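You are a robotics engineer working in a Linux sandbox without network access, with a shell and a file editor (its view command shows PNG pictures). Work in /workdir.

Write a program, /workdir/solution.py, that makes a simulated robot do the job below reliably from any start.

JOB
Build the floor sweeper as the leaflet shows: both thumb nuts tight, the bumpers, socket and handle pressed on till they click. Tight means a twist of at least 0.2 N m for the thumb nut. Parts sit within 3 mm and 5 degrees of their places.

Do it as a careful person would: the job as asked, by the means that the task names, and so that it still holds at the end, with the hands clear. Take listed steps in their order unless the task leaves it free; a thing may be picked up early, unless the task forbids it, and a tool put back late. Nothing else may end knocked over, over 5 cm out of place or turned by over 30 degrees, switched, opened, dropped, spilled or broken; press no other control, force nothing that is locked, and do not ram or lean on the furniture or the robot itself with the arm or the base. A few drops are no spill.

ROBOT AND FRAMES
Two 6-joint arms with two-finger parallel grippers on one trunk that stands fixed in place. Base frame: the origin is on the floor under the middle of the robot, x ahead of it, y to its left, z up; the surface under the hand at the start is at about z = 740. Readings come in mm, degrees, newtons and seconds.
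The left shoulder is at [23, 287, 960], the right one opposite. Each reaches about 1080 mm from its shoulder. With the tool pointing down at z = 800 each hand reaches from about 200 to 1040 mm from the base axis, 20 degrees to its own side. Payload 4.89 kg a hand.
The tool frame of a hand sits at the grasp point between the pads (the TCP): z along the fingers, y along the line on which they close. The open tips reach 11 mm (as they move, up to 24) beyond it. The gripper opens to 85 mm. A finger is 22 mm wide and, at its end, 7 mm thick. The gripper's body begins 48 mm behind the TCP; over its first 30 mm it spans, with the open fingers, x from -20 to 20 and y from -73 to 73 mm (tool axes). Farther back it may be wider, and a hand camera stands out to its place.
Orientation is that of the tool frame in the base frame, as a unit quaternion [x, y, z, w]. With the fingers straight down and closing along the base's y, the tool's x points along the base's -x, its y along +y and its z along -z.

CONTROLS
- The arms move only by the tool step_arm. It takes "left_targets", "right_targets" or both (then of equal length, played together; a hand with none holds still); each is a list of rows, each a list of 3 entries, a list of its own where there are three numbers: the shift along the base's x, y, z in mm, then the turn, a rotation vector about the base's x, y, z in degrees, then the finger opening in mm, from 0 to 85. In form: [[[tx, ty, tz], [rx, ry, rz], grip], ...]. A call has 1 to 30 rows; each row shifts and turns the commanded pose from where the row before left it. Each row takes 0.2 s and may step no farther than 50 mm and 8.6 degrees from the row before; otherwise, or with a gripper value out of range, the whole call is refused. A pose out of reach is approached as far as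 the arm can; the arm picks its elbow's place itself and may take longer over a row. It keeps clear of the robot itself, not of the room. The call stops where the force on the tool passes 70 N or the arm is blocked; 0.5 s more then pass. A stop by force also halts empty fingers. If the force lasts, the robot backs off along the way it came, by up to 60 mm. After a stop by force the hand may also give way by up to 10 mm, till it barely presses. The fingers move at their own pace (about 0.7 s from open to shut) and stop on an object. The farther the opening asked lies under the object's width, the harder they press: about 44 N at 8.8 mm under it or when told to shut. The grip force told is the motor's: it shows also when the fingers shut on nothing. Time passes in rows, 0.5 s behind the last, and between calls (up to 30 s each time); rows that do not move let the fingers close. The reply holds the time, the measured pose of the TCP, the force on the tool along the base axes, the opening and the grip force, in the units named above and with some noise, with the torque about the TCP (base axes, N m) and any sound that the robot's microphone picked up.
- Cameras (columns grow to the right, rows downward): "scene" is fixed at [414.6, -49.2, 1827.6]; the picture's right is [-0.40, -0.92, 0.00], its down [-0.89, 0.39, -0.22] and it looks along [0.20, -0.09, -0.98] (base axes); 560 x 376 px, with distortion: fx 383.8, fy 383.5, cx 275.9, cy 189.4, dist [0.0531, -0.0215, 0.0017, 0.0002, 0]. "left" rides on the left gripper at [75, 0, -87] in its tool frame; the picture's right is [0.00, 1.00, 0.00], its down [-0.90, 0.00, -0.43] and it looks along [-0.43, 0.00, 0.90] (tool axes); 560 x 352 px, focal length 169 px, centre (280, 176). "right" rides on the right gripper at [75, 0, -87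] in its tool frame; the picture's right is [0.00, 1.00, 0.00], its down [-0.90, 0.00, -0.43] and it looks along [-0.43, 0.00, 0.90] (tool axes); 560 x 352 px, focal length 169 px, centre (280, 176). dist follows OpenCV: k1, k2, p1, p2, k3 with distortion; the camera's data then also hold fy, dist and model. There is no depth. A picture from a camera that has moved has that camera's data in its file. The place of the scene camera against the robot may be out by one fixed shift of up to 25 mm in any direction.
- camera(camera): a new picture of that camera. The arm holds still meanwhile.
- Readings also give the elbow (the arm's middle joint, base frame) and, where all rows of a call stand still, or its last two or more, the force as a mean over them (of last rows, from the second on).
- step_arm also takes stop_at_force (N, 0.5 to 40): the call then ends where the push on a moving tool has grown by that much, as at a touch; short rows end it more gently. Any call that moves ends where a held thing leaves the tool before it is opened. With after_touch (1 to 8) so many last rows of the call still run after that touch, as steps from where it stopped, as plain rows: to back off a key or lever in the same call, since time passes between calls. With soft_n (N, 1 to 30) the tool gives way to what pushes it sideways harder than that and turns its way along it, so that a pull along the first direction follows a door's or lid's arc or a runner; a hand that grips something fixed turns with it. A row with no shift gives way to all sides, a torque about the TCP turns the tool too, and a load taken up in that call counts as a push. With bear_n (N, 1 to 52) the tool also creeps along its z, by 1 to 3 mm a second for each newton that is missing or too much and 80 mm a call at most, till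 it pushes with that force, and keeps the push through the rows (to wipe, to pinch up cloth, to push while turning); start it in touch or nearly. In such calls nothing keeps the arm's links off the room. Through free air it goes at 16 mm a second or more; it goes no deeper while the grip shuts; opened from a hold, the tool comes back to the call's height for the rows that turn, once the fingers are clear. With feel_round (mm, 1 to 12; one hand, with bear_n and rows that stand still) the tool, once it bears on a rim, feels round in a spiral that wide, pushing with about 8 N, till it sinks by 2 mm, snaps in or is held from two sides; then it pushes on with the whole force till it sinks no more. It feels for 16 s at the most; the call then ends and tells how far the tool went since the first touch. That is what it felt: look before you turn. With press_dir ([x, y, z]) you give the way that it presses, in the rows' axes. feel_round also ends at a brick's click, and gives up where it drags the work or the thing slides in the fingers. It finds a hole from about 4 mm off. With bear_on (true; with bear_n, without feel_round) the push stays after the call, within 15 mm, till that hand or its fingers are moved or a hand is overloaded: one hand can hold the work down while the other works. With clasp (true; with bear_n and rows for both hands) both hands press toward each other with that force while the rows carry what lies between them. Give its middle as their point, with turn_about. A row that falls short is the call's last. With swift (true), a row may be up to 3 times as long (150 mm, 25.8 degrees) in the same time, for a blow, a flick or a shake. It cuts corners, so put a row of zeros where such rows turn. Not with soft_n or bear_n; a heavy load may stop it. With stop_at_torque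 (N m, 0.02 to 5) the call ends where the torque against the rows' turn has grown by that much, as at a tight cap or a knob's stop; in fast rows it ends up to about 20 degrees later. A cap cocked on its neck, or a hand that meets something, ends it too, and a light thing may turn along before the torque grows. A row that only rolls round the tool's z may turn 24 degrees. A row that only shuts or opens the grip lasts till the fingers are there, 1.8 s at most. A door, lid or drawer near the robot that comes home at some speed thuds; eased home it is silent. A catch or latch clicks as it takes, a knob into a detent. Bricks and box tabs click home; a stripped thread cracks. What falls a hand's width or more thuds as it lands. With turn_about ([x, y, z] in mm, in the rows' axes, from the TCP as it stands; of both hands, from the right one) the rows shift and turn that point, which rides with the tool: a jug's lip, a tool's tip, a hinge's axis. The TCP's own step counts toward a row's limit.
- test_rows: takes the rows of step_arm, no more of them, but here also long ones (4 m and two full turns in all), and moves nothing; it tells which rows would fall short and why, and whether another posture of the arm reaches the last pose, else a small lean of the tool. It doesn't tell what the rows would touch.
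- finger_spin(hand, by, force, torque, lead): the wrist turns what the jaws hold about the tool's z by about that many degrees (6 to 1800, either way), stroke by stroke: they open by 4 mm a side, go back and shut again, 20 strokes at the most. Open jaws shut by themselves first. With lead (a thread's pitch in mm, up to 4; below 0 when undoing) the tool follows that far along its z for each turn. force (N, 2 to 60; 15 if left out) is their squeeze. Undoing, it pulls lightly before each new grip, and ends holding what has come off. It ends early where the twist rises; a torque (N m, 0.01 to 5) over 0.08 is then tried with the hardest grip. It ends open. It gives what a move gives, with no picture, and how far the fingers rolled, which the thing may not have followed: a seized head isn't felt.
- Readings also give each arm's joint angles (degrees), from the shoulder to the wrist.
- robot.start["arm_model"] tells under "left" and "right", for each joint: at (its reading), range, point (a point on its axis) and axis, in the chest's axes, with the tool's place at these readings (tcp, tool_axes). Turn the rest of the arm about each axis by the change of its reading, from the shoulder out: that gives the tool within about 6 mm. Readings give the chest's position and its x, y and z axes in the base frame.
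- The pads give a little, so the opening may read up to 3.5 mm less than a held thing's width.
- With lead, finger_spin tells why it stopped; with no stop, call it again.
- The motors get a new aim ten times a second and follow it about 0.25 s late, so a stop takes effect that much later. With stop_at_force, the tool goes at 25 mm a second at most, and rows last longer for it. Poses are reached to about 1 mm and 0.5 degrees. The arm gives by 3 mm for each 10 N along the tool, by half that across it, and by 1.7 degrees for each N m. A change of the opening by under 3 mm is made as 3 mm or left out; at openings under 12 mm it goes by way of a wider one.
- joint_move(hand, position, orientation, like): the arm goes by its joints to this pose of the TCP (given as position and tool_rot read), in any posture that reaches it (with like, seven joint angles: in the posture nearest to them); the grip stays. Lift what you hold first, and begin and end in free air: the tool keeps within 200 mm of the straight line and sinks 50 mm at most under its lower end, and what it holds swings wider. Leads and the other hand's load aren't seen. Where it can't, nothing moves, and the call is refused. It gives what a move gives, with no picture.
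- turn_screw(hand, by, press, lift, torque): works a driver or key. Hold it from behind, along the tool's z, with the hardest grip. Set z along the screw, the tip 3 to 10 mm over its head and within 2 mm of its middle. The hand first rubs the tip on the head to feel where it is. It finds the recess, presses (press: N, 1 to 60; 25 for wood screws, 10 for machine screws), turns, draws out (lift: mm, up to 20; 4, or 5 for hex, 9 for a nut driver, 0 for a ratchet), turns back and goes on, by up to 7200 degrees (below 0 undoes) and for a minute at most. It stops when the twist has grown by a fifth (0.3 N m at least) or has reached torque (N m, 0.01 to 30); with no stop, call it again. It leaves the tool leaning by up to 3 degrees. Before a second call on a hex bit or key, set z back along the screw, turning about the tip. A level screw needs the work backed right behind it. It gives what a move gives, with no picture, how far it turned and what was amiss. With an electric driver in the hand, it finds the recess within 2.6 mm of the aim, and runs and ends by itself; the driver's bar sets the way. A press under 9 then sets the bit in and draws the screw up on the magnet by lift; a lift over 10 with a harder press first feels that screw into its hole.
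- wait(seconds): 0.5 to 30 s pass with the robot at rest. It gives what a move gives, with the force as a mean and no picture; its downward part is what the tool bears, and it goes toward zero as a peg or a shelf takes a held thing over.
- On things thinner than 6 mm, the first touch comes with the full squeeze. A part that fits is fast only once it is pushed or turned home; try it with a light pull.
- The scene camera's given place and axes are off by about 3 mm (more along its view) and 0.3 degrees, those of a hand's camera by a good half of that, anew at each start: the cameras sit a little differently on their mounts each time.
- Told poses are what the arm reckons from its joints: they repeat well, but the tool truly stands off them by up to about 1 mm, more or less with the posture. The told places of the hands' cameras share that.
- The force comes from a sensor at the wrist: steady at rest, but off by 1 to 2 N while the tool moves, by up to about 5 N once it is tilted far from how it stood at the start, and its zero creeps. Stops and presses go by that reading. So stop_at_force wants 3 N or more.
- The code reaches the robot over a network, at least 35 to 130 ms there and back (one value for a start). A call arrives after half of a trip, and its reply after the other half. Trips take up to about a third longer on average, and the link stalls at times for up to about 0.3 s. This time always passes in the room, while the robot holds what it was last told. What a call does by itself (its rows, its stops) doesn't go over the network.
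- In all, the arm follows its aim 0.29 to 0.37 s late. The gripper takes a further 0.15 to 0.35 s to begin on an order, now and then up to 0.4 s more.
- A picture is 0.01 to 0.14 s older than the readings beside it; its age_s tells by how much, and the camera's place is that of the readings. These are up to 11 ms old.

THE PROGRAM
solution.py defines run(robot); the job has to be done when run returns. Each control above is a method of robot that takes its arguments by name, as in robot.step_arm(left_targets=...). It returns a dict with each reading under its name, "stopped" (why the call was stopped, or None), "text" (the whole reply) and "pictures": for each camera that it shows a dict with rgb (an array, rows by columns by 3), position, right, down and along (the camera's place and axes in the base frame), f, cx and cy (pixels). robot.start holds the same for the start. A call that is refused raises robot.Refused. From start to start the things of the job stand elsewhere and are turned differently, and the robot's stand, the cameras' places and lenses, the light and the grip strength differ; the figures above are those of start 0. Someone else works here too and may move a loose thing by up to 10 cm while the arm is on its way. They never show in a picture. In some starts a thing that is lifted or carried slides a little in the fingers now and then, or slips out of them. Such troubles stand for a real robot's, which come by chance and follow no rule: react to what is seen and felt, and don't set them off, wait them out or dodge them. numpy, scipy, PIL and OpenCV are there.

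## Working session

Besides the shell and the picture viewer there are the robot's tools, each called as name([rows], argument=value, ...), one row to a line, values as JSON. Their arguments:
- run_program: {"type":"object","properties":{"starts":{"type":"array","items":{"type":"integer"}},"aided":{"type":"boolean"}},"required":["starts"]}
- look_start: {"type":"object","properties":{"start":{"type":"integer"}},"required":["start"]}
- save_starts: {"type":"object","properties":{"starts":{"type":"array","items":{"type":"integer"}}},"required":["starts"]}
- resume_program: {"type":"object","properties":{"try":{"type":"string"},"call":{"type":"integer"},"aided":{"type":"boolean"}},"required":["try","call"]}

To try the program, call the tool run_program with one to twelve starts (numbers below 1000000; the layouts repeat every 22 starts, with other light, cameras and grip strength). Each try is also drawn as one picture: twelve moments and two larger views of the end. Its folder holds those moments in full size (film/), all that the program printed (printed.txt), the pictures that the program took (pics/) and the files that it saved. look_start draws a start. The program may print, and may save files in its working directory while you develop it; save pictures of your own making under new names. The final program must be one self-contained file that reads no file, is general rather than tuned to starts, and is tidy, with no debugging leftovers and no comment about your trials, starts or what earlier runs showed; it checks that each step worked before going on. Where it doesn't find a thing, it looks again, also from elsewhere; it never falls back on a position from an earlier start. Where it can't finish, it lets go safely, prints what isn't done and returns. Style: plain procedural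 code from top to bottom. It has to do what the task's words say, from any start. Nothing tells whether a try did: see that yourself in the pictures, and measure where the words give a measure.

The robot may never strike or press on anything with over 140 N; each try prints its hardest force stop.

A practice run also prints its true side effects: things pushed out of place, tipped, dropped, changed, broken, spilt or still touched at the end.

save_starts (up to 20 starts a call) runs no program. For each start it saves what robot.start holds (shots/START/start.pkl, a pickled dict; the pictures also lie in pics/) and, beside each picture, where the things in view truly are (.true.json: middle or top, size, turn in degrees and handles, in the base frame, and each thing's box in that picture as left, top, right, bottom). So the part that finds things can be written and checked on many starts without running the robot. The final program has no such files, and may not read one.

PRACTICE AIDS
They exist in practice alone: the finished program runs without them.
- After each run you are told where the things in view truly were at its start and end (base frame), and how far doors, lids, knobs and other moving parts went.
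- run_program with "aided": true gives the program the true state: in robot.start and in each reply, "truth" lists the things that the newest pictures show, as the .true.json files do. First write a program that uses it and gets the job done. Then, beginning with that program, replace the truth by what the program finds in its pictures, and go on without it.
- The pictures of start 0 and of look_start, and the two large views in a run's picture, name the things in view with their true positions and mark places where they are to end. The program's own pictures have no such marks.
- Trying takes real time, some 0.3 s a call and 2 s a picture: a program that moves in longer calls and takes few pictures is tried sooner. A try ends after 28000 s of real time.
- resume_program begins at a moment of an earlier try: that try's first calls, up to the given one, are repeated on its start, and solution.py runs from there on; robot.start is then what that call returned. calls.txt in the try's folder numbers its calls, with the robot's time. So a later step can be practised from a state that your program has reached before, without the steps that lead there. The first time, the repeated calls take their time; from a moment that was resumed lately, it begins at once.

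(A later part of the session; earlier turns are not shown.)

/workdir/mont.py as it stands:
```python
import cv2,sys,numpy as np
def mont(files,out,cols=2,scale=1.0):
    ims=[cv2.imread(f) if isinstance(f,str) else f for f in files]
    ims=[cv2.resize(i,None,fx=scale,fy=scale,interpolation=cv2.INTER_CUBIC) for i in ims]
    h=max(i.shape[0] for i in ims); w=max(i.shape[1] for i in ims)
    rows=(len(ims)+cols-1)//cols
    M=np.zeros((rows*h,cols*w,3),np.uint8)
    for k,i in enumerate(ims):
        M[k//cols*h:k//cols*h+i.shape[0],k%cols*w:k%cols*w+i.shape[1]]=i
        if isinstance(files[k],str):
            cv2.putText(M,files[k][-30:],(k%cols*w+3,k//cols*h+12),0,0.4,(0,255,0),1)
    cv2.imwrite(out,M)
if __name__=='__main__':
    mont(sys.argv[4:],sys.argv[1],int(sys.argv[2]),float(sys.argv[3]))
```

```bash
cd /workdir && cat src/80_building.py src/90_job.py; sed -n 280,325p src/20_vision.py; sed -n 1,16p src/30_world.py
```

```text
# ---------------------------------------------------------------- putting a part in its seat

LYING = turn(Y * 90)
SEATS = {"roller": [pose((0, 0, 19.3), LYING)],
         "wheel": [pose((x, y, 19.3), LYING) for x in (-84, 84) for y in (-40, 40)],
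         "comb": [pose((0, y, 25)) for y in (-25, 25)],
         "pan": [pose((0, y, 7)) for y in (-50.3, 50.3)],
         "cover": [pose((0, 0, WALL_TOP))],
         "nut": [pose((x, 0, 50.1)) for x in (-STUD_X, STUD_X)],
         "bumper": [pose((x, PIN_Y, 17)) for x in (-PIN_X, PIN_X)],
         "socket": [pose((0, 0, 39.4))],
         "handle": [pose((0, 0, 40))]}


def base_of(kind):
    """The pose of the part that takes a part of this kind."""
    return things("cover" if kind in ("socket", "handle") else "chassis")[0]["pose"]


def free_seat(thing):
    """The nearest seat for a part that is still free."""
    kind, base = thing["kind"], base_of(thing["kind"])
    free = [seat for seat in SEATS[kind]
            if all(apart(base @ seat, built["pose"])[0] > 20 for built in things(kind, "built"))]
    return min(free, key=lambda seat: apart(base @ seat, thing["pose"])[0])


def lies_in(thing, seat):
    """Whether a part lies in a seat, ready to be fastened if it is of that kind."""
    kind = thing["kind"]
    goal = base_of(kind) @ seat
    off = thing["pose"][:3, 3] - goal[:3, 3]
    lean = angle(thing["pose"][:3, 2], goal[:3, 2])
    lean = min(lean, 180 - lean) if kind in REVERSIBLE else lean
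    if kind in FASTENED:
        return np.hypot(*off[:2]) < 4 and off[2] < FITS[kind][0] - 4 and lean < 15
    return np.linalg.norm(off) < 2.5 and lean < 4 and thing["tries"] % 2 == 0


def fetch(hand, thing, seat):
    """Gets a part into a hand that can seat it; gives that hand, the part's pose on its base and the height to let go."""
    base = base_of(thing["kind"])
    if hand is None:
        hand = pick_up(thing, base @ seat)
    else:
        park(other(hand))
        over_bare_bench(hand)
        ARMS[hand]["merit"] = 0.0
        check_hold(hand, snap(hand))
    for _ in range(3):
        arm = ARMS[hand]
        cost, place, rise = plan_placing(hand, thing, arm["hold"], arm["width"], base @ seat)
        log("placing", hand, cost, rise)
        if cost < np.inf:
            return hand, inverse(base) @ place, rise
        hand = hand_over(hand, base @ seat)
    raise RuntimeError(f"the {thing['kind']} can't be held in a way that suits its seat")


def over_seat(hand, seat, height=0):
    """The tool pose in which the held part is that high over its seat."""
    arm = ARMS[hand]
    return shifted(base_of(arm["held"]["kind"]) @ seat @ inverse(arm["hold"]), Z * height)


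def height_over(hand, seat):
    thing = ARMS[hand]["held"]
    return thing["pose"][2, 3] - (base_of(thing["kind"]) @ seat)[2, 3]


def bring_over(hand, seat):
    """Carries a part to a little above its seat, by way of a look straight down at that seat."""
    kind = ARMS[hand]["held"]["kind"]
    height = FITS[kind][0] + 35
    park(other(hand))
    goal = over_seat(hand, seat, height)
    aside = shifted(goal, Z * 15 - goal[:3, 0] * [1, 1, 0] * (120 if kind == "cover" else 45))
    if clearance(hand, aside[None], ARMS[hand]["gap"], laden=True)[0] > 12 and travel(hand, aside):
        views = [snap(hand)]
    else:
        views = look_at(hand, apply(sweeper()["pose"], sweeper()["shape"]["skin"][:60]))
    for view in views:
        check_hold(hand, view)
    if not follow_sweeper(views):
        refind_sweeper(hand)
    require(travel(hand, over_seat(hand, seat, height - 10)), f"no way leads to the seat of the {kind}")


def way_in(kind, seat, rise):
    """The poses by which a part enters its seat. A comb, whose slots have no lead at their ends, goes in slanting."""
    if kind != "comb":
        return [shifted(seat, Z * (FITS[kind][0] + 3)), shifted(seat, Z * (rise or -1.5))]
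    slanting = [seat @ pose(at, turn(Y * 3.5)) for at in ((-1.5, 0, 22), (-1.5, 0, 10.5), (2.5, 0, 10.5))]
    return slanting + [seat @ pose((1.5, 0, min(rise, 8)))]


def lower_in(hand, seat, rise):
    """Lowers a held part into its seat, feeling for the way in, and lets go of it there."""
    kind = ARMS[hand]["held"]["kind"]
    entry = FITS[kind][0]
    enough = entry - 4.5 if kind in FASTENED else min(rise + 3, 10)
    feel(hand, over_seat(hand, seat, entry + 6), 5)
    attempts, scatter = (20, 1.6) if kind == "handle" else (5, 0.8)
    for attempt in range(attempts):
        view = snap(hand)
        check_hold(hand, view, thorough=False)
        follow_sweeper([view])
        aside = turn(Z * 137 * attempt) @ X * scatter * np.sqrt(attempt)
        first, *rest = (shifted(over_seat(hand, stage), aside) for stage in way_in(kind, seat, rise))
        settle(hand, first)
        for stage in rest:
            if not feel(hand, stage, 6, 3) and ARMS[hand]["tool"][2, 3] > stage[2, 3] + 2:
                break
        log("lowered", kind, attempt, offset_of(inverse(base_of(kind)) @ ARMS[hand]["held"]["pose"], seat), rise, ARMS[hand]["force"])
        if kind in FASTENED and kind != "handle" and height_over(hand, seat) > enough:
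            bear_down(hand, 8, feel_round=3)
            log("felt round", height_over(hand, seat))
        if height_over(hand, seat) <= enough or (kind in FASTENED and ROBOT["clicked"]):
            let_go(hand, 8 if kind in FASTENED else 5)
            glide(hand, [backed(ARMS[hand]["aim"], 45 if kind == "handle" else 35)])
            return
        lift(hand, max(3, entry + 6 - height_over(hand, seat)))
    raise RuntimeError(f"the {kind} does not go into its seat")


# ---------------------------------------------------------------- checking and fastening

TIGHT = 0.3
PITCH = 1.0


def top_of(thing):
    return np.append(middle_of(thing)[:2], apply(thing["pose"], thing["shape"]["corners"])[:, 2].max())


def upright_tools(hand, spot, leans):
    """Tool poses whose shut tips touch a spot from above, the handiest first."""
    yaws = heading(sweeper()["pose"][:3, 0]) + np.arange(0, 360, 30)
    tools = np.array([pose(spot + Z * 11 * abs(np.sin(np.radians(lean))), turn(Z * yaw) @ turn(Y * lean) @ DOWN)
                      for yaw in yaws for lean in leans]) @ pose(-Z * tip_of(0))
    costs = 3 * pose_cost(hand, tools) + np.abs(roll_of(hand, tools) - roll_of(hand, ARMS[hand]["tool"][None])) / 200
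    return tools[np.argsort(costs + np.tile(np.abs(leans), len(yaws)) / 10)[:np.sum(costs < np.inf)]]


def touch(hand, thing, spot, sweep=()):
    """Sets the shut fingers on a spot on a part, clear of the other hand's sweep; gives how much too high it lies."""
    tools = upright_tools(hand, spot, range(-45, 46, 15))
    for there in sweep:
        tools = tools[room_between(hand, tools, 0, there, 45) > 10] if len(tools) else tools
    free = (tool for tool in tools if clearance(hand, tool[None], 0, [thing], fine=True)[0] > 0.4)
    for tool in itertools.islice(free, 3):
        if travel(hand, shifted(tool, Z * 18), 0):
            if ARMS[hand]["gap"] > 1:
                set_fingers(hand, 0)
            feel(hand, shifted(tool, -Z * 6), 4, 2.5)
            log("touch", thing["kind"], ARMS[hand]["tool"][2, 3] - tool[2, 3], tool[:3, 2])
            return ARMS[hand]["tool"][2, 3] - tool[2, 3]
    raise RuntimeError(f"no way leads to the top of the {thing['kind']}")


def check_seated(hand, thing):
    """Feels whether a part is down in its place; a comb at both ends, since it can lie aslant."""
    for along in (-45, 45) if thing["kind"] == "comb" else [0]:
        proud = touch(hand, thing, top_of(thing) + along * thing["pose"][:3, 0])
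        lift(hand, 22)
        require(abs(proud) < 2.2, f"the {thing['kind']} does not sit in its place")


def share_work(hand, spot):
    """The hand that is to work at a spot, if possible this one, and where the other one can hold the cover down."""
    cover = sweeper()["pose"]
    end = -55 * np.sign(apply(inverse(cover), spot)[0])
    rests = apply(cover, [(end, y, COVER_TOP) for y in (-45, 45)])
    for worker in (hand, other(hand)):
        aside = (spot[1] - rests[:, 1]) * ARMS[worker]["side"]
        if aside.max() > 0:
            break
    park(other(worker))
    return worker, rests[np.argmax(aside + np.linalg.norm(rests - spot, axis=1))]


def hold_down(hand, rest, sweep=()):
    require(abs(touch(hand, sweeper(), rest, sweep)) < 4, "the cover does not lie where it should")
    bear_down(hand, 25, bear_on=True)


def spin(hand, degrees):
    """Turns a nut stroke by stroke; tells whether it met the twist of a tight one."""
    reply = take_readings(ROBOT["link"].finger_spin(hand=hand, by=degrees, torque=TIGHT, lead=PITCH * float(np.sign(degrees))))
    ARMS[hand].update(grip=ARMS[hand]["gap"], aim=ARMS[hand]["tool"])
    return "torque asked" in reply["text"]


def tighten(hand, thing):
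    """Screws a nut down its stud while the other hand keeps the sweeper from turning along."""
    hand, rest = share_work(hand, top_of(thing))
    tools = upright_tools(hand, top_of(thing) - Z * 9, [0])
    tool = next((tool for tool in tools[:4] if travel(hand, shifted(tool, Z * 25), 42)), None)
    require(tool is not None, "no way leads to the nut")
    hold_down(other(hand), rest, [tool @ pose(rotation=turn(Z * yaw)) for yaw in range(0, 360, 20)])
    follow_sweeper([snap(hand)])
    tool = pose([*top_of(thing)[:2], tool[2, 3]], tool[:3, :3])
    require(feel(hand, tool, 6), "the fingers met something on the way to the nut")
    settle(hand, tool)
    set_fingers(hand, 0)
    require(abs(ARMS[hand]["gap"] - 26) < 3, "the fingers did not shut on the nut")
    if thing["tries"] > 2:
        spin(hand, -400)
        glide(hand, [tool])
        set_fingers(hand, 0)
    bear_down(hand, 5)
    for _ in range(5):
        tight = spin(hand, 1080)
        if tight:
            break
        glide(hand, [tool])
    for each in (hand, other(hand)):
        lift(each, 30)
    require(tight, "the nut does not get tight")
    check_seated(hand, thing)


def press_home(hand, thing):
    """Presses on a part, harder and harder, till it clicks. The ears overhang, so a bumper needs both hands."""
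    both = thing["kind"] == "bumper"
    if both:
        hand, rest = share_work(hand, top_of(thing))
    proud = touch(hand, thing, top_of(thing))
    require(-3 < proud < FITS[thing["kind"]][0] - 3, f"the {thing['kind']} does not stand in its seat")
    home = ARMS[hand]["tool"][2, 3] - proud
    if both:
        hold_down(other(hand), rest)
    for force in (15, 28, 40, 52):
        bear_down(hand, force)
        if ROBOT["clicked"]:
            break
    proud = ARMS[hand]["tool"][2, 3] - home
    log("pressed", thing["kind"], force, proud, ROBOT["clicked"])
    for each in (hand, other(hand))[:1 + both]:
        lift(each, 45)
    require(abs(proud) < (3 if ROBOT["clicked"] else 0.6), f"the {thing['kind']} does not click home")


# ---------------------------------------------------------------- the job

def add_part(kind):
    """Builds in one part, or goes on with one that is in the fingers or already in its seat."""
    hand = next((hand for hand in HANDS if ARMS[hand]["held"]), None)
    thing = ARMS[hand]["held"] if hand else locate(kind)
    seat = free_seat(thing)
    if hand or not lies_in(thing, seat):
        hand, seat, rise = fetch(hand, thing, seat)
        bring_over(hand, seat)
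        lower_in(hand, seat, rise)
    else:
        hand = nearest_hand(middle_of(thing))
        thing["tries"] += 1
    thing.update(pose=base_of(kind) @ seat, state="built")
    try:
        (tighten if kind == "nut" else press_home if kind in FASTENED else check_seated)(hand, thing)
    except BaseException:
        thing["state"] = "loose"
        raise


def withdraw():
    """Takes both hands out of whatever they were at, and out of postures that no way leads from."""
    for hand in HANDS * 2:
        arm = ARMS[hand]
        if not arm["held"] and arm["gap"] > arm["grip"] + 2:
            set_fingers(hand, arm["gap"] + 8)
        if clearance(hand, arm["tool"][None], arm["gap"], laden=True)[0] < 12:
            goal = shifted(arm["aim"], Z * 30) if arm["held"] else backed(arm["aim"], 40)
            goals = jostled(np.tile(goal, (300, 1, 1)), goal, np.linspace(0, 25, 300)[:, None])
            feel(hand, goals[np.argmax(posture(hand, goals)[0] > 3)], 15)


def clear_hands():
    """Lays down what is still held and takes the hands away."""
    withdraw()
    for hand in sorted(HANDS, key=lambda hand: bool(ARMS[hand]["held"])):
        if ARMS[hand]["held"]:
            put_down(hand)
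        park(hand)


def persevere(name, action, tries):
    """Does something, and tries again after a setback; tells whether it worked."""
    for attempt in range(tries):
        try:
            if attempt:
                withdraw()
            action()
            return True
        except (RuntimeError, ValueError, IndexError, ROBOT["link"].Refused) as trouble:
            print(f"{name}: {trouble}")
            log("TROUBLE", name, trouble if type(trouble) is RuntimeError else _tb.format_exc())
    return False


def run(robot):
    connect(robot)
    left = [kind for kind, seats in SEATS.items() for _ in seats]
    if persevere("looking round", lambda: calibrate(take_stock()), 3):
        _state("stock")
        while left and persevere(left[0], functools.partial(add_part, left[0]), 8):
            _state(left[0])
            ROBOT["clicked"] = False
            del left[0]
    persevere("clearing the hands", clear_hands, 3)
    print(f"Not built in: {', '.join(left)}." if left else "The sweeper is built.")
        inside = outline_mask(view, [(shape, place)], 2)
        ring = (cv2.dilate(inside.astype(np.uint8), np.ones((5, 5), np.uint8)) > 0) & ~inside
        spill.extend(table[ring][:, own].max(axis=1) > 0.3)
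    return max(0.1, 1 - 2 * np.mean(spill)) if spill else 0.0


def jostled(places, pivots, spread):
    """Poses moved at random along and about the axes of their pivots."""
    noise = RANDOM.normal(size=(len(places), 6)) * spread
    moves = np.tile(np.eye(4), (len(places), 1, 1))
    moves[:, :3, 3], moves[:, :3, :3] = noise[:, :3], Rotation.from_rotvec(noise[:, 3:], degrees=True).as_matrix()
    return pivots @ moves @ np.linalg.inv(pivots) @ places


def fit_and_rate(views, tables, shape, guess, leeway, others, reaches=(4, 2.5, 1.5), pivot=None):
    """A pose refined by the edges, and its merit by edges and paints."""
    place, share = fit_edges(views, shape, guess, leeway, others, reaches, pivot)
    return place, share * (0.5 + 0.5 * paint_score(views, tables, shape, place[None], 400)[1][0])


def search_pose(views, tables, shape, places, leeway, others, pivot=None, tries=5):
    """Climbs from the best of many guesses, first by paint and then by edges; gives a pose and its merit."""
    places = places[np.argsort(-paint_score(views, tables, shape, places, 100)[0])]
    best = (places[0], 0.0)
    for _ in range(tries):
        place = places[0]
        differs = np.linalg.norm(places[:, :3, 2] - place[:3, 2], axis=1) > 0.4
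        differs |= np.linalg.norm(places[:, :3, 3] - place[:3, 3], axis=1) > 6
        if shape["radius"] > 60:
            differs |= places[:, :3, 0] @ place[:3, 0] < 0.9
        for scale in (1, 0.7, 0.5, 0.35, 0.2, 0.12):
            centre = pose(apply(place, shape["middle"])) if pivot is None else pivot
            near = jostled(np.tile(place, (50, 1, 1)), centre, np.multiply(leeway, scale))
            near[0] = place
            place = near[np.argmax(paint_score(views, tables, shape, near, 400)[0])]
        place, merit = fit_and_rate(views, tables, shape, place, leeway, others, pivot=pivot)
        if merit > best[1]:
            best = (place, merit)
        places = places[differs]
        if not len(places):
            break
    return best


# ---------------------------------------------------------------- what lies on the bench

ROOM = {"bench": 740.0, "clutter": None}
THINGS = []
MAP_CORNER, MAP_SIZE, CELL = np.array([200.0, -900.0]), (500, 900), 2.0
VOXEL, TALLEST, NEAREST, STATION = 6.0, 300.0, 280.0, 600.0
FLAT = (6, 6, 0.02, 0.005, 0.005, 4)
RESTING = (6, 6, 0.15, 0.03, 0.03, 4)
FREE = (4, 4, 4, 15, 15, 15)
LONG = (6, 6, 4, 5, 5, 5)
FAR_FIT, GOOD_FIT = 0.2, 0.3
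UPRIGHT, ON_SIDE = (0, 0), (90, 90)
GROUPS = (["chassis"], ["cover"], ["pan"], ["socket"], ["roller"], ["comb"], ["handle"], ["wheel", "nut", "bumper"])
# What gives a part away: its paints, the size of its blob and, for each height of that, how its axis may lean.
SIGNS = {"chassis": ((GREY,), 65, {15: [UPRIGHT]}),
         "cover": ((RED,), 50, {16: [UPRIGHT]}),
```

```bash
cd /workdir && ls; cat ed.py build.py devhook.py lg; cat dev.py
```

```text
build.py
dev.py
devhook.py
e1.py
e2.py
e3.py
e4.py
e5.py
e6.py
ed.py
geo0.py
lg
lib0.py
mont.py
mount0.pkl
p.out
pics
pv.py
runs
shapefit.py
shots
sm.py
solution.py
src
start0
t1.py
t10.py
t11.py
t12.py
t13.py
t14.py
t15.py
t2.py
t3.py
t4.py
t5.py
t6.py
t7.py
t8.py
t9.py
v
w22.pkl
zm.py
import glob
def sub(a,b,n=1):
    hits=[(p,open(p).read()) for p in sorted(glob.glob('/workdir/src/*.py'))]; hits=[(p,s) for p,s in hits if a in s]
    assert sum(s.count(a) for p,s in hits)==n or (n==0 and hits),(a,[(p,s.count(a)) for p,s in hits])
    for p,s in hits: open(p,'w').write(s.replace(a,b))
def fn(text,after=None):
    """replace (or insert after a named function) top-level functions"""
    import ast
    for node in ast.parse(text).body:
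        lines=text.split('\n'); new=lines[min([node.lineno]+[d.lineno for d in node.decorator_list])-1:node.end_lineno]
        for name,replace in ((node.name,True),(after,False)):
            done=False
            for p in sorted(glob.glob('/workdir/src/*.py')):
                s=open(p).read(); L=s.split('\n')
                for m in ast.parse(s).body:
                    if isinstance(m,ast.FunctionDef) and m.name==name:
                        a=min([m.lineno]+[d.lineno for d in m.decorator_list])-1
                        L[a:m.end_lineno]=new if replace else L[a:m.end_lineno]+['','']+new
                        open(p,'w').write('\n'.join(L)); done=True; break
                if done: break
            if done: break
        assert done,node.name
        after=node.name
def rm(*names):
    import ast
    for name in names:
        for p in sorted(glob.glob('/workdir/src/*.py')):
            s=open(p).read(); L=s.split('\n')
            for m in ast.parse(s).body:
                if isinstance(m,ast.FunctionDef) and m.name==name:
                    del L[min([m.lineno]+[d.lineno for d in m.decorator_list])-1:m.end_lineno+2]; open(p,'w').write('\n'.join(L))
"""build.py final | dev [extra.py] [run_dir call]"""
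import sys,glob,re,pickle,base64,zlib,ast
src=''.join(open(f).read() for f in sorted(glob.glob('/workdir/src/*.py'))).rstrip()+'\n'
def trace(d):
    f=open(d+'/trace.pkl','rb'); out=[]
    while True:
        try: out.append(pickle.load(f))
        except Exception: return out
def strip(src):
    lines=src.split('\n'); drop=set()
    for n in ast.walk(ast.parse(src)):
        if isinstance(n,ast.Expr) and isinstance(n.value,ast.Call) and getattr(n.value.func,'id','') in('log','mark','_state'):
            drop|=set(range(n.lineno-1,n.end_lineno))
    return '\n'.join(l for i,l in enumerate(lines) if i not in drop)
if __name__=='__main__':
    a=sys.argv[1:]
    if a[0]=='final': src=strip(src)
    else:
        src='import os\nos.environ["OPENBLAS_NUM_THREADS"]="1"\n'+src+open('/workdir/devhook.py').read()
        if len(a)>2:
            st=[e for e in trace(glob.glob('/workdir/runs/'+a[2]+'*')[0]) if e['what']=='state' and e['n']==int(a[3])][-1]
            src+='\nimport base64,zlib\n_ST=_pk.loads(zlib.decompress(base64.b64decode(%r)))\n'%base64.b64encode(zlib.compress(pickle.dumps(st)))
        if len(a)>1: src+='\n'+open(a[1]).read()
    compile(src,'s','exec'); open('/workdir/solution.py','w').write(src); print(len(src.split('\n')),'lines')

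# ================================================================ DEV
import pickle as _pk, time as _tm, traceback as _tb
np.set_printoptions(precision=2, suppress=True, linewidth=250)
_D = {"n": 0, "clock": 0, "t0": _tm.time()}
_LOG = open("log.txt", "w")
_TR = open("trace.pkl", "wb")
def _fmt(a):
    if isinstance(a, (float, np.floating)): return "%.2f" % a
    if isinstance(a, (list, tuple)): return "(" + " ".join(map(_fmt, a)) + ")"
    return str(a)
def log(*a):
    _LOG.write("[%d %.0fs] " % (_D["n"], _D["clock"]) + " ".join(map(_fmt, a)) + "\n"); _LOG.flush()
def _world():
    return [{k: v for k, v in t.items() if k not in ("shape", "views")} for t in THINGS]
def _dump(**k):
    _pk.dump(k, _TR); _TR.flush()
def _state(tag):
    _dump(what="state", tag=tag, n=_D["n"], things=_world(), mount=dict(MOUNT), cast=dict(CAST),
          room={k: (np.packbits(v), v.shape) if isinstance(v, np.ndarray) and v.dtype == bool else v for k, v in ROOM.items() if k != "clutter"},
          arms={h: {k: v for k, v in a.items() if k != "held"} for h, a in ARMS.items()})
    log("STATE", tag)
def _restore(st):
    THINGS[:] = [dict(t, shape=SHAPES[t["kind"]]) for t in st["things"]]
    MOUNT.update(st["mount"]); CAST.update(st["cast"])
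    for k, v in st["room"].items():
        ROOM[k] = np.unpackbits(v[0])[:v[1][0] * v[1][1]].reshape(v[1]) > 0 if isinstance(v, tuple) else v
    if "height" in ROOM: spread_clutter()
    for h in HANDS: ARMS[h].update(st["arms"][h])
class _Link:
    def __init__(s, r): s.r = r; s.start = r.start; s.Refused = r.Refused
    def __getattr__(s, name):
        def f(**k):
            _D["n"] += 1
            r = getattr(s.r, name)(**k)
            _D["clock"] = r.get("clock", _D["clock"]); _D["last"] = r
            if r.get("truth"): _D["truth"] = r["truth"]
            if name != "camera":
                h = k.get("hand") or ("left" if "left_targets" in k else "right")
                rows = k.get(h + "_targets", [])
                opt = {a: b for a, b in k.items() if not a.endswith("targets")}
                log("   .", name[:4], h, len(rows), rows[-1][2] if rows else "", opt or "", "p", r.get(h + "_position"), "F", r.get(h + "_force"), "T", r.get(h + "_wrist_torque"),
                    "gap", r.get(h + "_finger_gap"), r.get(h + "_finger_force"),
                    " | ".join(l[:260] for l in r["text"].split("\n") if not l.startswith(("left", "right", "clock", "chest"))).replace("the force on the tool changed by as much as was asked; the commanded pose now lies on the row's line, as far along as", "TOUCH"))
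            return r
        return f
_mv = make_view
def make_view(picture, hand, tool, gap):
    v = _mv(picture, hand, tool, gap); v["n"] = _D["n"]
    _dump(what="view", n=_D["n"], hand=hand, tool=tool, gap=gap, picture={k: x for k, x in picture.items() if k != "rgb"}, things=_world(), mount=dict(MOUNT), cast=dict(CAST), truth=_D.get("truth"))
    log("   . view", hand)
    return v
def mark(tag, views, kind, place):
    _dump(what="fit", tag=tag, n=_D["n"], views=[v["n"] for v in views], kind=kind, place=place, things=_world(), mount=dict(MOUNT))
_run = globals().get("run")
def run(robot):
    try:
        (globals().get("devrun") or _run)(_Link(robot))
    except Exception:
        log(_tb.format_exc()); print(_tb.format_exc()[-700:])
    _state("end")
    print("calls", _D["n"], "clock", _D["clock"], "real", round(_tm.time() - _D["t0"]), "cpu", round(_tm.process_time()))
#!/bin/bash
# lg run [from] [to] [all]
f=$(ls -d runs/$1 runs/$1* 2>/dev/null| head -1)/log.txt
awk -v a=${2:-0} -v b=${3:-99999} '{n=substr($1,2)+0; if (n>=a && n<=b) print}' $f | ( if [ -n "$4" ]; then grep -v -e ' cand ' -e 'route ' -e 'pick option'; else grep -v -e '    \. ' -e ' cand ' -e '] route ' -e 'pick option' -e '] found'; fi ) | awk '{k=$3 $4; if (k=="NOROUTE" && p==k) next; p=k; print}' | tr -s ' ' | cut -c1-${W:-190}
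import os
os.environ["OPENBLAS_NUM_THREADS"]="1"
import glob,pickle,cv2,numpy as np,sys,time,json
from mont import mont
np.set_printoptions(precision=2,suppress=True,linewidth=200)
for f in sorted(glob.glob('/workdir/src/*.py')): exec(compile(open(f).read(),f,'exec'))
for h in HANDS: MOUNT[h]=np.eye(4)
def L(f): return pickle.load(open(f,'rb'))
def V0(f,hand):
    d=L(f); v=make_view(d,hand,pose(*d['tool']),d['gap']); v['rgb']=d['rgb']; return v
PAL=np.array([[60,110,160],[0,0,0],[255,255,255],[0,0,0],[0,255,255],[255,0,0],[0,0,255],[0,200,0],[0,0,0]],'f')
def classimg(v): return np.clip(v['paint']@PAL,0,255).astype('u1')
def bgrof(v): return np.ascontiguousarray(np.clip(v['image'][:,:,::-1]*125,0,255).astype('u1'))
def overlay(v,shape,place,others=(),size=460,margin=12,reach=2,wide=1):
    px=project(v,apply(place,shape['corners']))
    lo=np.clip(px.min(0)-margin,0,[540,330]);hi=np.clip(px.max(0)+margin,lo+10,[560,352]); lo=lo.astype(int);hi=hi.astype(int)
    s=min(size*wide/(hi-lo)[0],size/(hi-lo)[1])
    im=cv2.resize(bgrof(v)[lo[1]:hi[1],lo[0]:hi[0]],None,fx=s,fy=s,interpolation=cv2.INTER_CUBIC)
    pts,n,found,w=find_edges(v,shape,place,others,reach)
    p=project(v,apply(place,pts))
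    for a,b,t in zip(p,found,w):
        ok=t>.25 and np.linalg.norm(a-b)<.8
        cv2.circle(im,tuple((((a-lo+.5)*s-.5)*8).astype(int)),8,(0,255,0) if ok else (0,0,255),-1,cv2.LINE_AA,3)
    return im
def log(*a): print(*a)
def planimg(views,h=10):
    im=np.dstack([mosaic(views,[v['image'][...,k] for v in views],h) for k in(2,1,0)]); im=np.clip(im*125,0,255).astype('u1')
    if 'height' in ROOM:
        H=ROOM['height']
        im[...,2]=np.where(H>0,np.clip(110+H/2.3,0,255),im[...,2]); im[...,1]=np.where(H>0,im[...,1]//2,im[...,1])
    if 'station' in ROOM: im[...,0]=np.where(~ROOM['station'],220,im[...,0])
    S=1.3; im=cv2.resize(im,None,fx=S,fy=S)
    for t in THINGS:
        for c,_ in t['shape']['solids']:
            p=((apply(t['pose'],c)[:,:2]-MAP_CORNER)/CELL+.5)*S-.5
            cv2.polylines(im,[cv2.convexHull((p[:,::-1]*8).astype(np.int32))],True,{'nut':(255,0,255),'bumper':(255,255,0)}.get(t['kind'],(0,255,0)),1,cv2.LINE_8,3)
    return np.ascontiguousarray(im[::-1,::-1][20:-50,130:-100])
def mark(*a): pass
def _state(*a): pass
import build
def trace(d):
    es=build.trace(d); vs=[e for e in es if e['what']=='view']
    fs=sorted([f for f in glob.glob(d+'/pics/*.png') if 'scene' not in f and not os.path.basename(f).startswith('000')],key=lambda f:int(os.path.basename(f).split('_')[0]))
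    for e,f in zip(vs,fs[-len(vs):]): e['file']=f
    return es
def rundir(r): return glob.glob('/workdir/runs/'+r+'*')[0] if not os.path.isdir('/workdir/runs/'+r) else '/workdir/runs/'+r
def load_view(d,e):
    f=e["file"]
    p=dict(e['picture'],rgb=np.ascontiguousarray(cv2.imread(f)[:,:,::-1])); CAST.update(e['cast'])
    v=make_view(p,e['hand'],e['tool'],e['gap']); v['rgb']=p['rgb']; v['n']=e['n']; return v
def set_world(e):
    THINGS[:]=[dict(t,shape=SHAPES[t['kind']]) for t in e['things']]; MOUNT.update(e['mount'])
NAMES={'sweeper chassis':'chassis','brush roller':'roller','drive wheel':'wheel','brush comb':'comb','dust pan':'pan','sweeper cover':'cover','thumb nut':'nut','corner bumper':'bumper','handle socket':'socket','telescopic handle':'handle'}
def truth_of(es):
    out=[]
    for e in es:
        for t in e.get('truth') or []:
            if not any(t['name']==u['name'] and np.linalg.norm(np.subtract(t['centre'],u['centre']))<8 for u in out): out.append(t)
    return out
def restore(r,n=None):
    st=[e for e in build.trace(rundir(r)) if e['what']=='state' and n in (None,e['n'])][-1]
    THINGS[:]=[dict(t,shape=SHAPES[t['kind']]) for t in st['things']]; MOUNT.update(st['mount']); CAST.update(st['cast'])
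    for k,v in st['room'].items(): ROOM[k]=np.unpackbits(v[0])[:v[1][0]*v[1][1]].reshape(v[1])>0 if isinstance(v,tuple) else v
    spread_clutter()
    for h in HANDS: ARMS[h].update(st['arms'][h])
```

```bash
cd /workdir && ls runs | tail -15; for r in runs/015*; do echo "== $r"; grep TROUBLE $r/log.txt | cut -c1-130 | uniq -f2 -c | head -20; done; df -h /workdir | tail -1
```

```text
013_start6
013_start7
014_start11
015_start33
015_start34
015_start35
015_start36
015_start37
015_start38
015_start39
015_start40
015_start41
015_start42
015_start43
015_start44
== runs/015_start33
      1 [98 271s] TROUBLE wheel the wheel is no longer in the fingers
      1 [104 290s] TROUBLE wheel the wheel is not where it was
      1 [164 436s] TROUBLE wheel the wheel is no longer in the fingers
      1 [576 1610s] TROUBLE bumper the arm fell short of its way
      5 [605 1692s] TROUBLE bumper no way leads to the top of the bumper
      1 [732 2026s] TROUBLE bumper the bumper has to be taken anew
      1 [812 2204s] TROUBLE socket the arm fell short of its way
      7 [920 2435s] TROUBLE socket no socket was found
== runs/015_start34
      1 [101 292s] TROUBLE wheel the wheel is no longer in the fingers
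      1 [451 1070s] TROUBLE nut the fingers met something on the way to the nut
      1 [730 1952s] TROUBLE handle the arm fell short of its way
== runs/015_start35
      1 [428 1004s] TROUBLE nut the nut is not where it was
      9 [562 1574s] TROUBLE bumper the arm fell short of its way
== runs/015_start36
      1 [64 199s] TROUBLE roller the roller is no longer in the fingers
      3 [116 290s] TROUBLE roller the roller does not go into its seat
      1 [209 434s] TROUBLE roller a move was stopped: stopped in row 6 (right hand): the held thing left the tool; the commanded pose is n
      3 [256 521s] TROUBLE roller the roller does not go into its seat
== runs/015_start37
     15 [432 1124s] TROUBLE nut the arm fell short of its way
== runs/015_start38
      1 [539 1546s] TROUBLE bumper the arm fell short of its way
      1 [569 1640s] TROUBLE bumper no way leads to the top of the bumper
      1 [596 1724s] TROUBLE bumper the bumper does not stand in its seat
      5 [623 1791s] TROUBLE bumper no way leads to the top of the bumper
== runs/015_start39
      1 [99 289s] TROUBLE wheel the wheel is no longer in the fingers
      1 [135 394s] TROUBLE wheel no way leads to the wheel
      1 [185 546s] TROUBLE wheel no way leads to where the hands meet
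      4 [517 1414s] TROUBLE nut the arm fell short of its way
      9 [690 2113s] TROUBLE bumper the arm fell short of its way
== runs/015_start40
      1 [527 1515s] TROUBLE bumper the arm fell short of its way
      3 [556 1599s] TROUBLE bumper no way leads to the top of the bumper
      1 [628 1773s] TROUBLE bumper the bumper has to be taken anew
      8 [677 1898s] TROUBLE bumper the arm fell short of its way
== runs/015_start41
      1 [402 903s] TROUBLE nut the nut has to be taken anew
      1 [449 1160s] TROUBLE nut the arm fell short of its way
      1 [554 1559s] TROUBLE bumper the arm fell short of its way
      7 [585 1647s] TROUBLE bumper no way leads to the top of the bumper
== runs/015_start42
      9 [508 1459s] TROUBLE bumper the arm fell short of its way
== runs/015_start43
      3 [222 577s] TROUBLE wheel the fingers can't get at the wheel
      1 [250 690s] TROUBLE wheel no way leads to where the hands meet
      8 [291 792s] TROUBLE wheel no way leads to the wheel
== runs/015_start44
      1 [556 1634s] TROUBLE bumper the arm fell short of its way
      2 [585 1722s] TROUBLE bumper no way leads to the top of the bumper
      5 [732 2052s] TROUBLE bumper no bumper was found
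/dev/vda        252G  3.9G   78G   5% /
```

```bash
cd /workdir && cat t11.py t13.py t6.py sm.py
```

```text
"""true position of held parts in the tool frame, per hold sequence"""
from dev import *
for d in [d for p in sys.argv[1:] for d in sorted(glob.glob('runs/'+p))]:
    es=build.trace(d); V={e['n']:e for e in es if e['what']=='view'}; seq=[]; out=[]
    for e in es:
        if e['what']=='fit' and e['tag']=='take':
            if seq: out.append(seq)
            seq=[]
        if e['what']=='fit' and e['tag']=='hold':
            v=V[e['views'][0]]; m=apply(e['place'],SHAPES[e['kind']]['middle'])
            ts=[t for t in v['truth'] or [] if NAMES.get(t['name'])==e['kind']]
            if ts:
                t=min(ts,key=lambda t:np.linalg.norm(m-t['centre']))
                seq.append((e['n'],e['kind'],apply(inverse(v['tool']),t['centre']),t['tilt'],-v['tool'][2,:3]))
    for seq in out+[seq]:
        for a,b in zip(seq[:3],seq[1:3]):
            if np.linalg.norm(a[2]-b[2])>1.7: print(d[5:],a[0],b[0],a[1],b[2]-a[2],a[3],b[3],'g',a[4],b[4])
    print(d,len(out)+1)
"""t13.py kinds runs: replay refind, take and hold fits"""
from t9 import *
def one(d):
    out=[]; es=trace(d); V={e['n']:e for e in es if e['what']=='view'}; F=[e for e in es if e['what']=='fit']; cur=None; got=[]
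    dev.log=lambda *a: got.append(a)
    for h in HANDS: ARMS[h]['held']=None
    for i,e in enumerate(F):
        kind=e['kind']
        if kind not in kinds or e['tag']=='follow': continue
        set_world(e); views=[load_view(d,V[k]) for k in e['views']]; v=views[-1]; truth=V[e['views'][-1]]['truth']
        th=min(things(kind),key=lambda t:apart(t['pose'],e['place'])[0]); arm=ARMS[v['hand']]
        if e['tag']=='refind':
            ok=refind(th,views); cur=th['pose']; out.append('%s %d %s refind %s %s'%(d[5:],e['n'],kind,err(kind,cur,truth),np.round(got[-1][4],2))); fresh=None; lifted=True
        elif e['tag']=='take':
            th['pose']=cur; p,m=fit_and_rate([v],[paint_table(v,[])],th['shape'],cur,(.7,.7,.4,.6,.6,.6),bodies(th),(3,2,1.5))
            if m>.2: cur=p
            out.append('     %d take %s m %.2f'%(e['n'],err(kind,cur,truth),m)); fresh=True; cnt=0
        elif e['tag']=='hold':
            cnt+=1
            if cnt>4: continue
            arm.update(tool=v['tool'],gap=v['gap'],held=th,width=v['gap']+.4)
            if fresh: arm.update(hold=inverse(v['tool'])@shifted(cur,Z*30*lifted),merit=0.); fresh=False; lifted=False
            th['pose']=v['tool']@arm['hold']; e0=err(kind,th['pose'],truth); t0=time.time()
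            check_hold(v['hand'],v,cnt<3); cur=th['pose']; g=got[-1]
            out.append('     %d hold %s  %.2f %.2f %d %s'%(e['n'],e0,g[3],g[4],g[5],'-> '+err(kind,cur,truth)+' %s'%g[2].round(1) if g[6] else ''))
    return out
if __name__=='__main__':
    with mp.Pool(2) as P:
        for o in P.imap(one,[d for p in pat for d in sorted(glob.glob('runs/'+p))]):
            for s in o: print(' '.join(s.split()))
from dev import *
import dev
restore(sys.argv[1]); kind=sys.argv[2]
th=max(things(kind,'loose'),key=lambda t:t['tries']); print(th['pose'][:3,3],th['pose'][:3,2])
res=[]
for hand in HANDS:
  for c,w,g in grasps_of(kind):
    tools=th['pose']@g; pc=pose_cost(hand,tools)
    for k in np.flatnonzero((pc<9)&(tools[:,2,2]<-.3)):
        t=tools[k:k+1]; balls=posture(hand,t)[1]; rb=room_around(balls[:,:-6,:3],[th])-balls[:,:-6,3]-4
        pts=carried(t,fingers_model(round(w+7))['hull']); rf=room_around(pts,[th])
        res.append((round(min(rb.min(),rf.min()),1),hand,w,'ball %.1f'%rb.min(),rb.argmin(),balls[0,rb.argmin()],'fing %.1f'%rf.min(),pts[0,rf.argmin()],t[0,:3,2],t[0,:3,1],c))
for r in sorted(res,key=lambda r:-r[0])[:10]: print(*r)
"""sm.py run:n[:tag] ... -> overlays of the fits marked at those calls"""
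from dev import *
ims=[]; size=int(os.environ.get('S',380))
for a in sys.argv[1:]:
    r,ns,*tag=a.split(':'); d=rundir(r); es=trace(d); V={e['n']:e for e in es if e['what']=='view'}
    for n in map(int,ns.split(',')):
        if tag==['raw']: ims.append(cv2.resize(cv2.imread(V[n]['file']),None,fx=size/560,fy=size/560)); continue
        for e in es:
            if e['what']=='fit' and e['n']==n and (not tag or e['tag']==tag[0]):
                set_world(e); sh=SHAPES[e['kind']]
                me=min(things(e['kind']) or [None],key=lambda t:t and apart(t['pose'],e['place'])[0])
                for k in e['views']:
                    im=overlay(load_view(d,V[k]),sh,e['place'],bodies(me),size,int(os.environ.get('M',12)))
                    cv2.putText(im,'%s %d %s'%(r[-3:],k,e['tag']),(3,12),0,.45,(255,255,0),1); ims.append(im)
mont(ims,'v/a.png',min(len(ims),int(os.environ.get('C',4))))
```

```bash
cd /workdir && W=220 ./lg 015_start43 205 310; W=220 ./lg 015_start39 125 190
```

```text
[207 531s] hold wheel [ 0.23 0.01 0.13 -0. 0. 0. ] 0.41 0.44 0 False
[207 531s] follow chassis [ 0.23 0.21 0.2 -0. 0. 0.04] 0.89
[209 534s] lowered wheel 0 [ 0.22 -0.44 0.93 -0.17 0.03 -0.14] 1.00 [-0.2 0.4 0. ]
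[213 542s] touch wheel -0.15 [ 0. 0. -1.]
[214 543s] STATE wheel
[222 577s] refind wheel [ 909.95 -275.25 753.99] [0.53 0.09 0.85] (0.84 0.84) moved 1.86
[222 577s] TROUBLE wheel the fingers can't get at the wheel
[229 606s] refind wheel [ 914.81 -235.38 754.06] [-0.48 -0.14 0.87] (0.82 0.83) moved 1.31
[229 606s] TROUBLE wheel the fingers can't get at the wheel
[234 632s] refind wheel [ 909.9 -275.22 754.42] [0.52 0.07 0.85] (0.84 0.84) moved 0.43
[234 632s] TROUBLE wheel the fingers can't get at the wheel
[238 651s] refind wheel [ 914.99 -235.52 753.7 ] [-0.48 -0.14 0.87] (0.88 0.88) moved 0.42
[242 680s] take wheel [-0.33 -0.01 0.05 0.01 0. 0. ] 0.80
[250 690s] hold wheel [-0.47 -0.12 -0.58 -0.34 0.29 0.17] 0.38 0.66 0 True
[250 690s] placing right inf None
[250 690s] handover 1 [ 538.97 -120.02 828.47] [-0.01 0.86 -0.5 ] [ 0.01 -0.89 -0.46]
[250 690s] NO ROUTE right [ 916.86 -233.11 801.08] [ 538.97 -120.02 828.47] (2.51 30.00)
[250 690s] TROUBLE wheel no way leads to where the hands meet
[254 702s] hold wheel [ 0.38 0.09 0.2 0.13 -0.79 0.06] 0.50 0.62 0 True
[254 702s] placing right inf None
[254 702s] handover 2 [ 536.4 -121.87 828.42] [ 0.02 0.84 -0.54] [-0. -0.9 -0.44]
[257 716s] hold wheel [-0.3 0.06 -0.33 -0.04 1.17 -0.18] 0.41 0.51 0 False
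[260 728s] take wheel [-0.25 0.15 -0.11 -0.06 0.04 0.03] 0.61
[269 739s] hold wheel [-0.22 -0.06 0.19 0. 0. -0. ] 0.74 0.78 0 True
[269 739s] placing left 0.79 2.00
[273 753s] hold wheel [-0.04 0.04 0.28 -0. 0. 0. ] 0.77 0.80 0 True
[273 753s] follow chassis [ 0.06 -0.03 -0.12 0. 0. 0.05] 0.84
[276 757s] hold wheel [-0.03 -0.01 2. 0. 0. -0. ] 0.00 0.03 1 False
[276 757s] follow chassis [-0.07 -0.17 0.21 -0. 0. -0.07] 0.80
[279 761s] lowered wheel 0 [0.11 0.61 1.89 0.14 0.05 0.05] 2.00 [ 0.3 0.1 -0.2]
[283 768s] touch wheel -0.40 [ 0. 0. -1.]
[284 769s] STATE wheel
[291 792s] refind wheel [ 910.11 -276.3 754.21] [0.51 0.12 0.85] (0.81 0.81) moved 1.12
[291 792s] NO ROUTE right [ 928.9 -217.7 870.8] [ 915.26 -261.84 813.37] (19.83 4.82)
[291 792s] TROUBLE wheel no way leads to the wheel
[296 816s] refind wheel [ 909.95 -276.45 753.9 ] [0.52 0.13 0.85] (0.83 0.83) moved 0.38
[296 816s] NO ROUTE right [ 952.22 -352.2 857.46] [ 914.23 -258.92 814.1 ] (19.78 1.30)
[296 816s] TROUBLE wheel no way leads to the wheel
[301 841s] refind wheel [ 910.08 -276.3 755.14] [0.53 0.12 0.84] (0.85 0.85) moved 1.26
[301 841s] NO ROUTE right [ 977.87 -245.05 832.76] [ 913.39 -261.93 814.22] (21.61 7.57)
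[301 841s] TROUBLE wheel no way leads to the wheel
[306 873s] refind wheel [ 909.92 -276.3 754.26] [0.52 0.12 0.85] (0.87 0.88) moved 0.90
[306 873s] NO ROUTE right [ 938.1 -313.14 845.53] [ 914.09 -260.73 814.14] (23.44 7.60)
[306 873s] TROUBLE wheel no way leads to the wheel
[135 394s] refind wheel [321.97 -36.17 754.13] [ 0.22 -0.44 0.87] (0.87 0.87) moved 2.09
[135 394s] NO ROUTE right [387.68 -58.02 788.87] [296.61 26.06 792.33] (20.31 -34.10)
[135 394s] TROUBLE wheel no way leads to the wheel
[140 422s] refind wheel [ 774.99 -294.96 767.54] [-0.86 -0.5 0.09] (0.69 0.69) moved 3.03
[143 437s] take wheel [ 0.46 0.18 -0.06 -0.1 0.19 0.12] 0.55
[151 447s] hold wheel [ 0.08 0. 0.16 -0. 0. -0. ] 0.67 0.68 0 True
[151 447s] placing right 0.87 2.00
[153 452s] hold wheel [-0.22 -0.07 0.16 0. -0. -0. ] 0.65 0.66 0 False
[153 452s] follow chassis [ 0.16 -0.07 -0.12 -0. 0. -0.06] 0.85
[156 456s] hold wheel [ 0.14 -0.01 0.23 0. -0. -0. ] 0.44 0.43 0 False
[156 456s] follow chassis [ 0.13 0.2 -0.24 -0. 0. -0.06] 0.79
[160 463s] lowered wheel 0 [-0.54 -0.11 1.47 0.09 0.11 0.02] 2.00 [0. 0.1 0.9]
[164 470s] touch wheel -0.60 [ 0. 0. -1.]
[165 471s] STATE wheel
[171 489s] refind wheel [ 819.82 -463.62 753.34] [0.4 0.26 0.88] (0.72 0.72) moved 2.81
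[175 522s] take wheel [-0.47 -0.41 0.25 0.03 -0.01 -0.01] 0.85
[182 532s] hold wheel [-0.42 -0.11 -0.17 -0.21 -0.33 -0.11] 0.77 0.82 0 True
[182 532s] placing right inf None
[182 532s] handover 0 [500. -20. 814.29] [-0. 0.82 -0.58] [-0. -0.82 -0.58]
[185 546s] hold wheel [ 0.57 -0.27 0.63 -1.09 -0.6 -0.45] 0.40 0.79 0 True
[185 546s] NO ROUTE left [ 400. 560. 1090.] [500.63 55.04 850.58] (30.00 -150.00)
[185 546s] TROUBLE wheel no way leads to where the hands meet
[187 554s] hold wheel [ 0.13 -0.35 0.33 -0.97 -0.21 -0.37] 0.64 0.82 0 True
[187 554s] placing right inf None
[187 554s] handover 2 [500.64 -23.5 824.3 ] [-0.03 0.81 -0.58] [ 0.01 -0.83 -0.56]
[189 558s] hold wheel [-0.46 0.32 -0.15 -0.06 0.29 -0.01] 0.66 0.85 0 True
```

```bash
cd /workdir && W=260 ./lg 015_start34 444 453 all; echo; W=200 ./lg 015_start41 380 403; echo;  W=200 ./lg 015_start35 415 430; echo; W=200 ./lg 015_start33 715 733
```

```text
[444 1055s] . step right 3 34.80 p (609.90 -44.40 821.00) F (-1.20 0.10 0.60) T (-0.03 -0.16 -0.01) gap 35.30 0.10 
[445 1056s] . step right 3 34.80 p (608.90 -44.80 856.30) F (-0.90 -0.30 0.30) T (0.04 -0.13 0.00) gap 35.30 0.00 
[446 1058s] . step right 6 42.00 p (613.30 -34.00 837.70) F (-1.20 0.30 0.80) T (-0.03 -0.18 -0.01) gap 42.50 0.10 
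[447 1064s] . step left 23 0.00 p (471.30 21.60 826.30) F (0.50 -0.90 2.10) T (0.14 0.14 0.00) gap 0.00 27.70 
[448 1066s] . step left 10 0.00 {'stop_at_force': 4} p (471.60 21.60 809.20) F (0.80 -0.90 3.20) T (0.12 0.16 -0.01) gap 0.00 27.80 stopped in row 10 (left hand): TOUCH the tool got
[448 1066s] touch cover 0.54 [ 0.22 -0.14 -0.97]
[449 1068s] . step left 4 0.00 {'bear_n': 25, 'press_dir': [0, 0, -1], 'bear_on': True} p (471.50 21.60 808.80) F (-0.70 0.50 25.50) T (0.20 0.27 -0.01) gap 0.00 28.10 
[450 1068s] . view right
[450 1068s] follow cover [-0.64 1.67 0.09 -0. -0. 0.71] 0.83
[450 1068s] under [-0.05 0.21 -0.01 0. 0. 0.13] 0.86
[451 1070s] . step right 6 42.00 {'stop_at_force': 6} p (613.50 -33.20 823.90) F (0.90 -2.60 1.40) T (-0.03 -0.10 -0.01) gap 42.80 1.60 stopped in row 6 (right hand): TOUCH the tool got
[451 1070s] TROUBLE nut the fingers met something on the way to the nut
[452 1072s] . step left 9 0.00 {'stop_at_force': 15} p (462.60 27.30 838.00) F (0.90 -1.50 2.10) T (0.23 0.20 -0.01) gap 0.00 28.60 
[453 1075s] . step right 9 42.00 {'stop_at_force': 15} p (613.60 -32.80 863.90) F (-1.20 0.00 0.50) T (-0.01 -0.16 -0.02) gap 42.50 0.00 

[380 848s] touch cover -0.73 [ 0. 0. -1.]
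[381 849s] STATE cover
[385 857s] refind nut [763.45 221.11 749.45] [-0.04 -0.8 0.6 ] (0.57 0.58) moved 3.31
[390 881s] take nut [ 0.71 -1.11 -0.18 0.02 0.03 0.04] 0.59
[398 891s] hold nut [ 0.22 0.22 -0. -0.02 -0.46 0.06] 0.37 0.39 0 True
[398 891s] placing right inf None
[402 903s] TROUBLE nut the nut has to be taken anew

[417 982s] lowered cover 0 [ 0.23 -0.11 -0.12 0.02 -0.17 -0.16] 0.00 [0.3 1.7 1.3]
[421 989s] touch cover -1.33 [ 0. 0. -1.]
[422 990s] STATE cover
[426 998s] refind nut [697.31 243.94 747.55] [0. 0. 1.] (0.74 0.90) moved 1.56
[428 1004s] take nut [ 0.01 -0. 0. 0. 0. 0. ] 0.00
[428 1004s] TROUBLE nut the nut is not where it was

[718 1984s] refind bumper [643.04 71.37 771. ] [-0. 0.01 1. ] (0.51 0.51) moved 14.44
[720 2001s] take bumper [ 0.09 0.05 -0. 0.03 0.01 0. ] 0.70
[728 2011s] hold bumper [-0.1 -0.02 -0.01 -0.01 -0.29 0. ] 0.73 0.74 0 True
[728 2011s] placing left inf None
[732 2026s] TROUBLE bumper the bumper has to be taken anew
```

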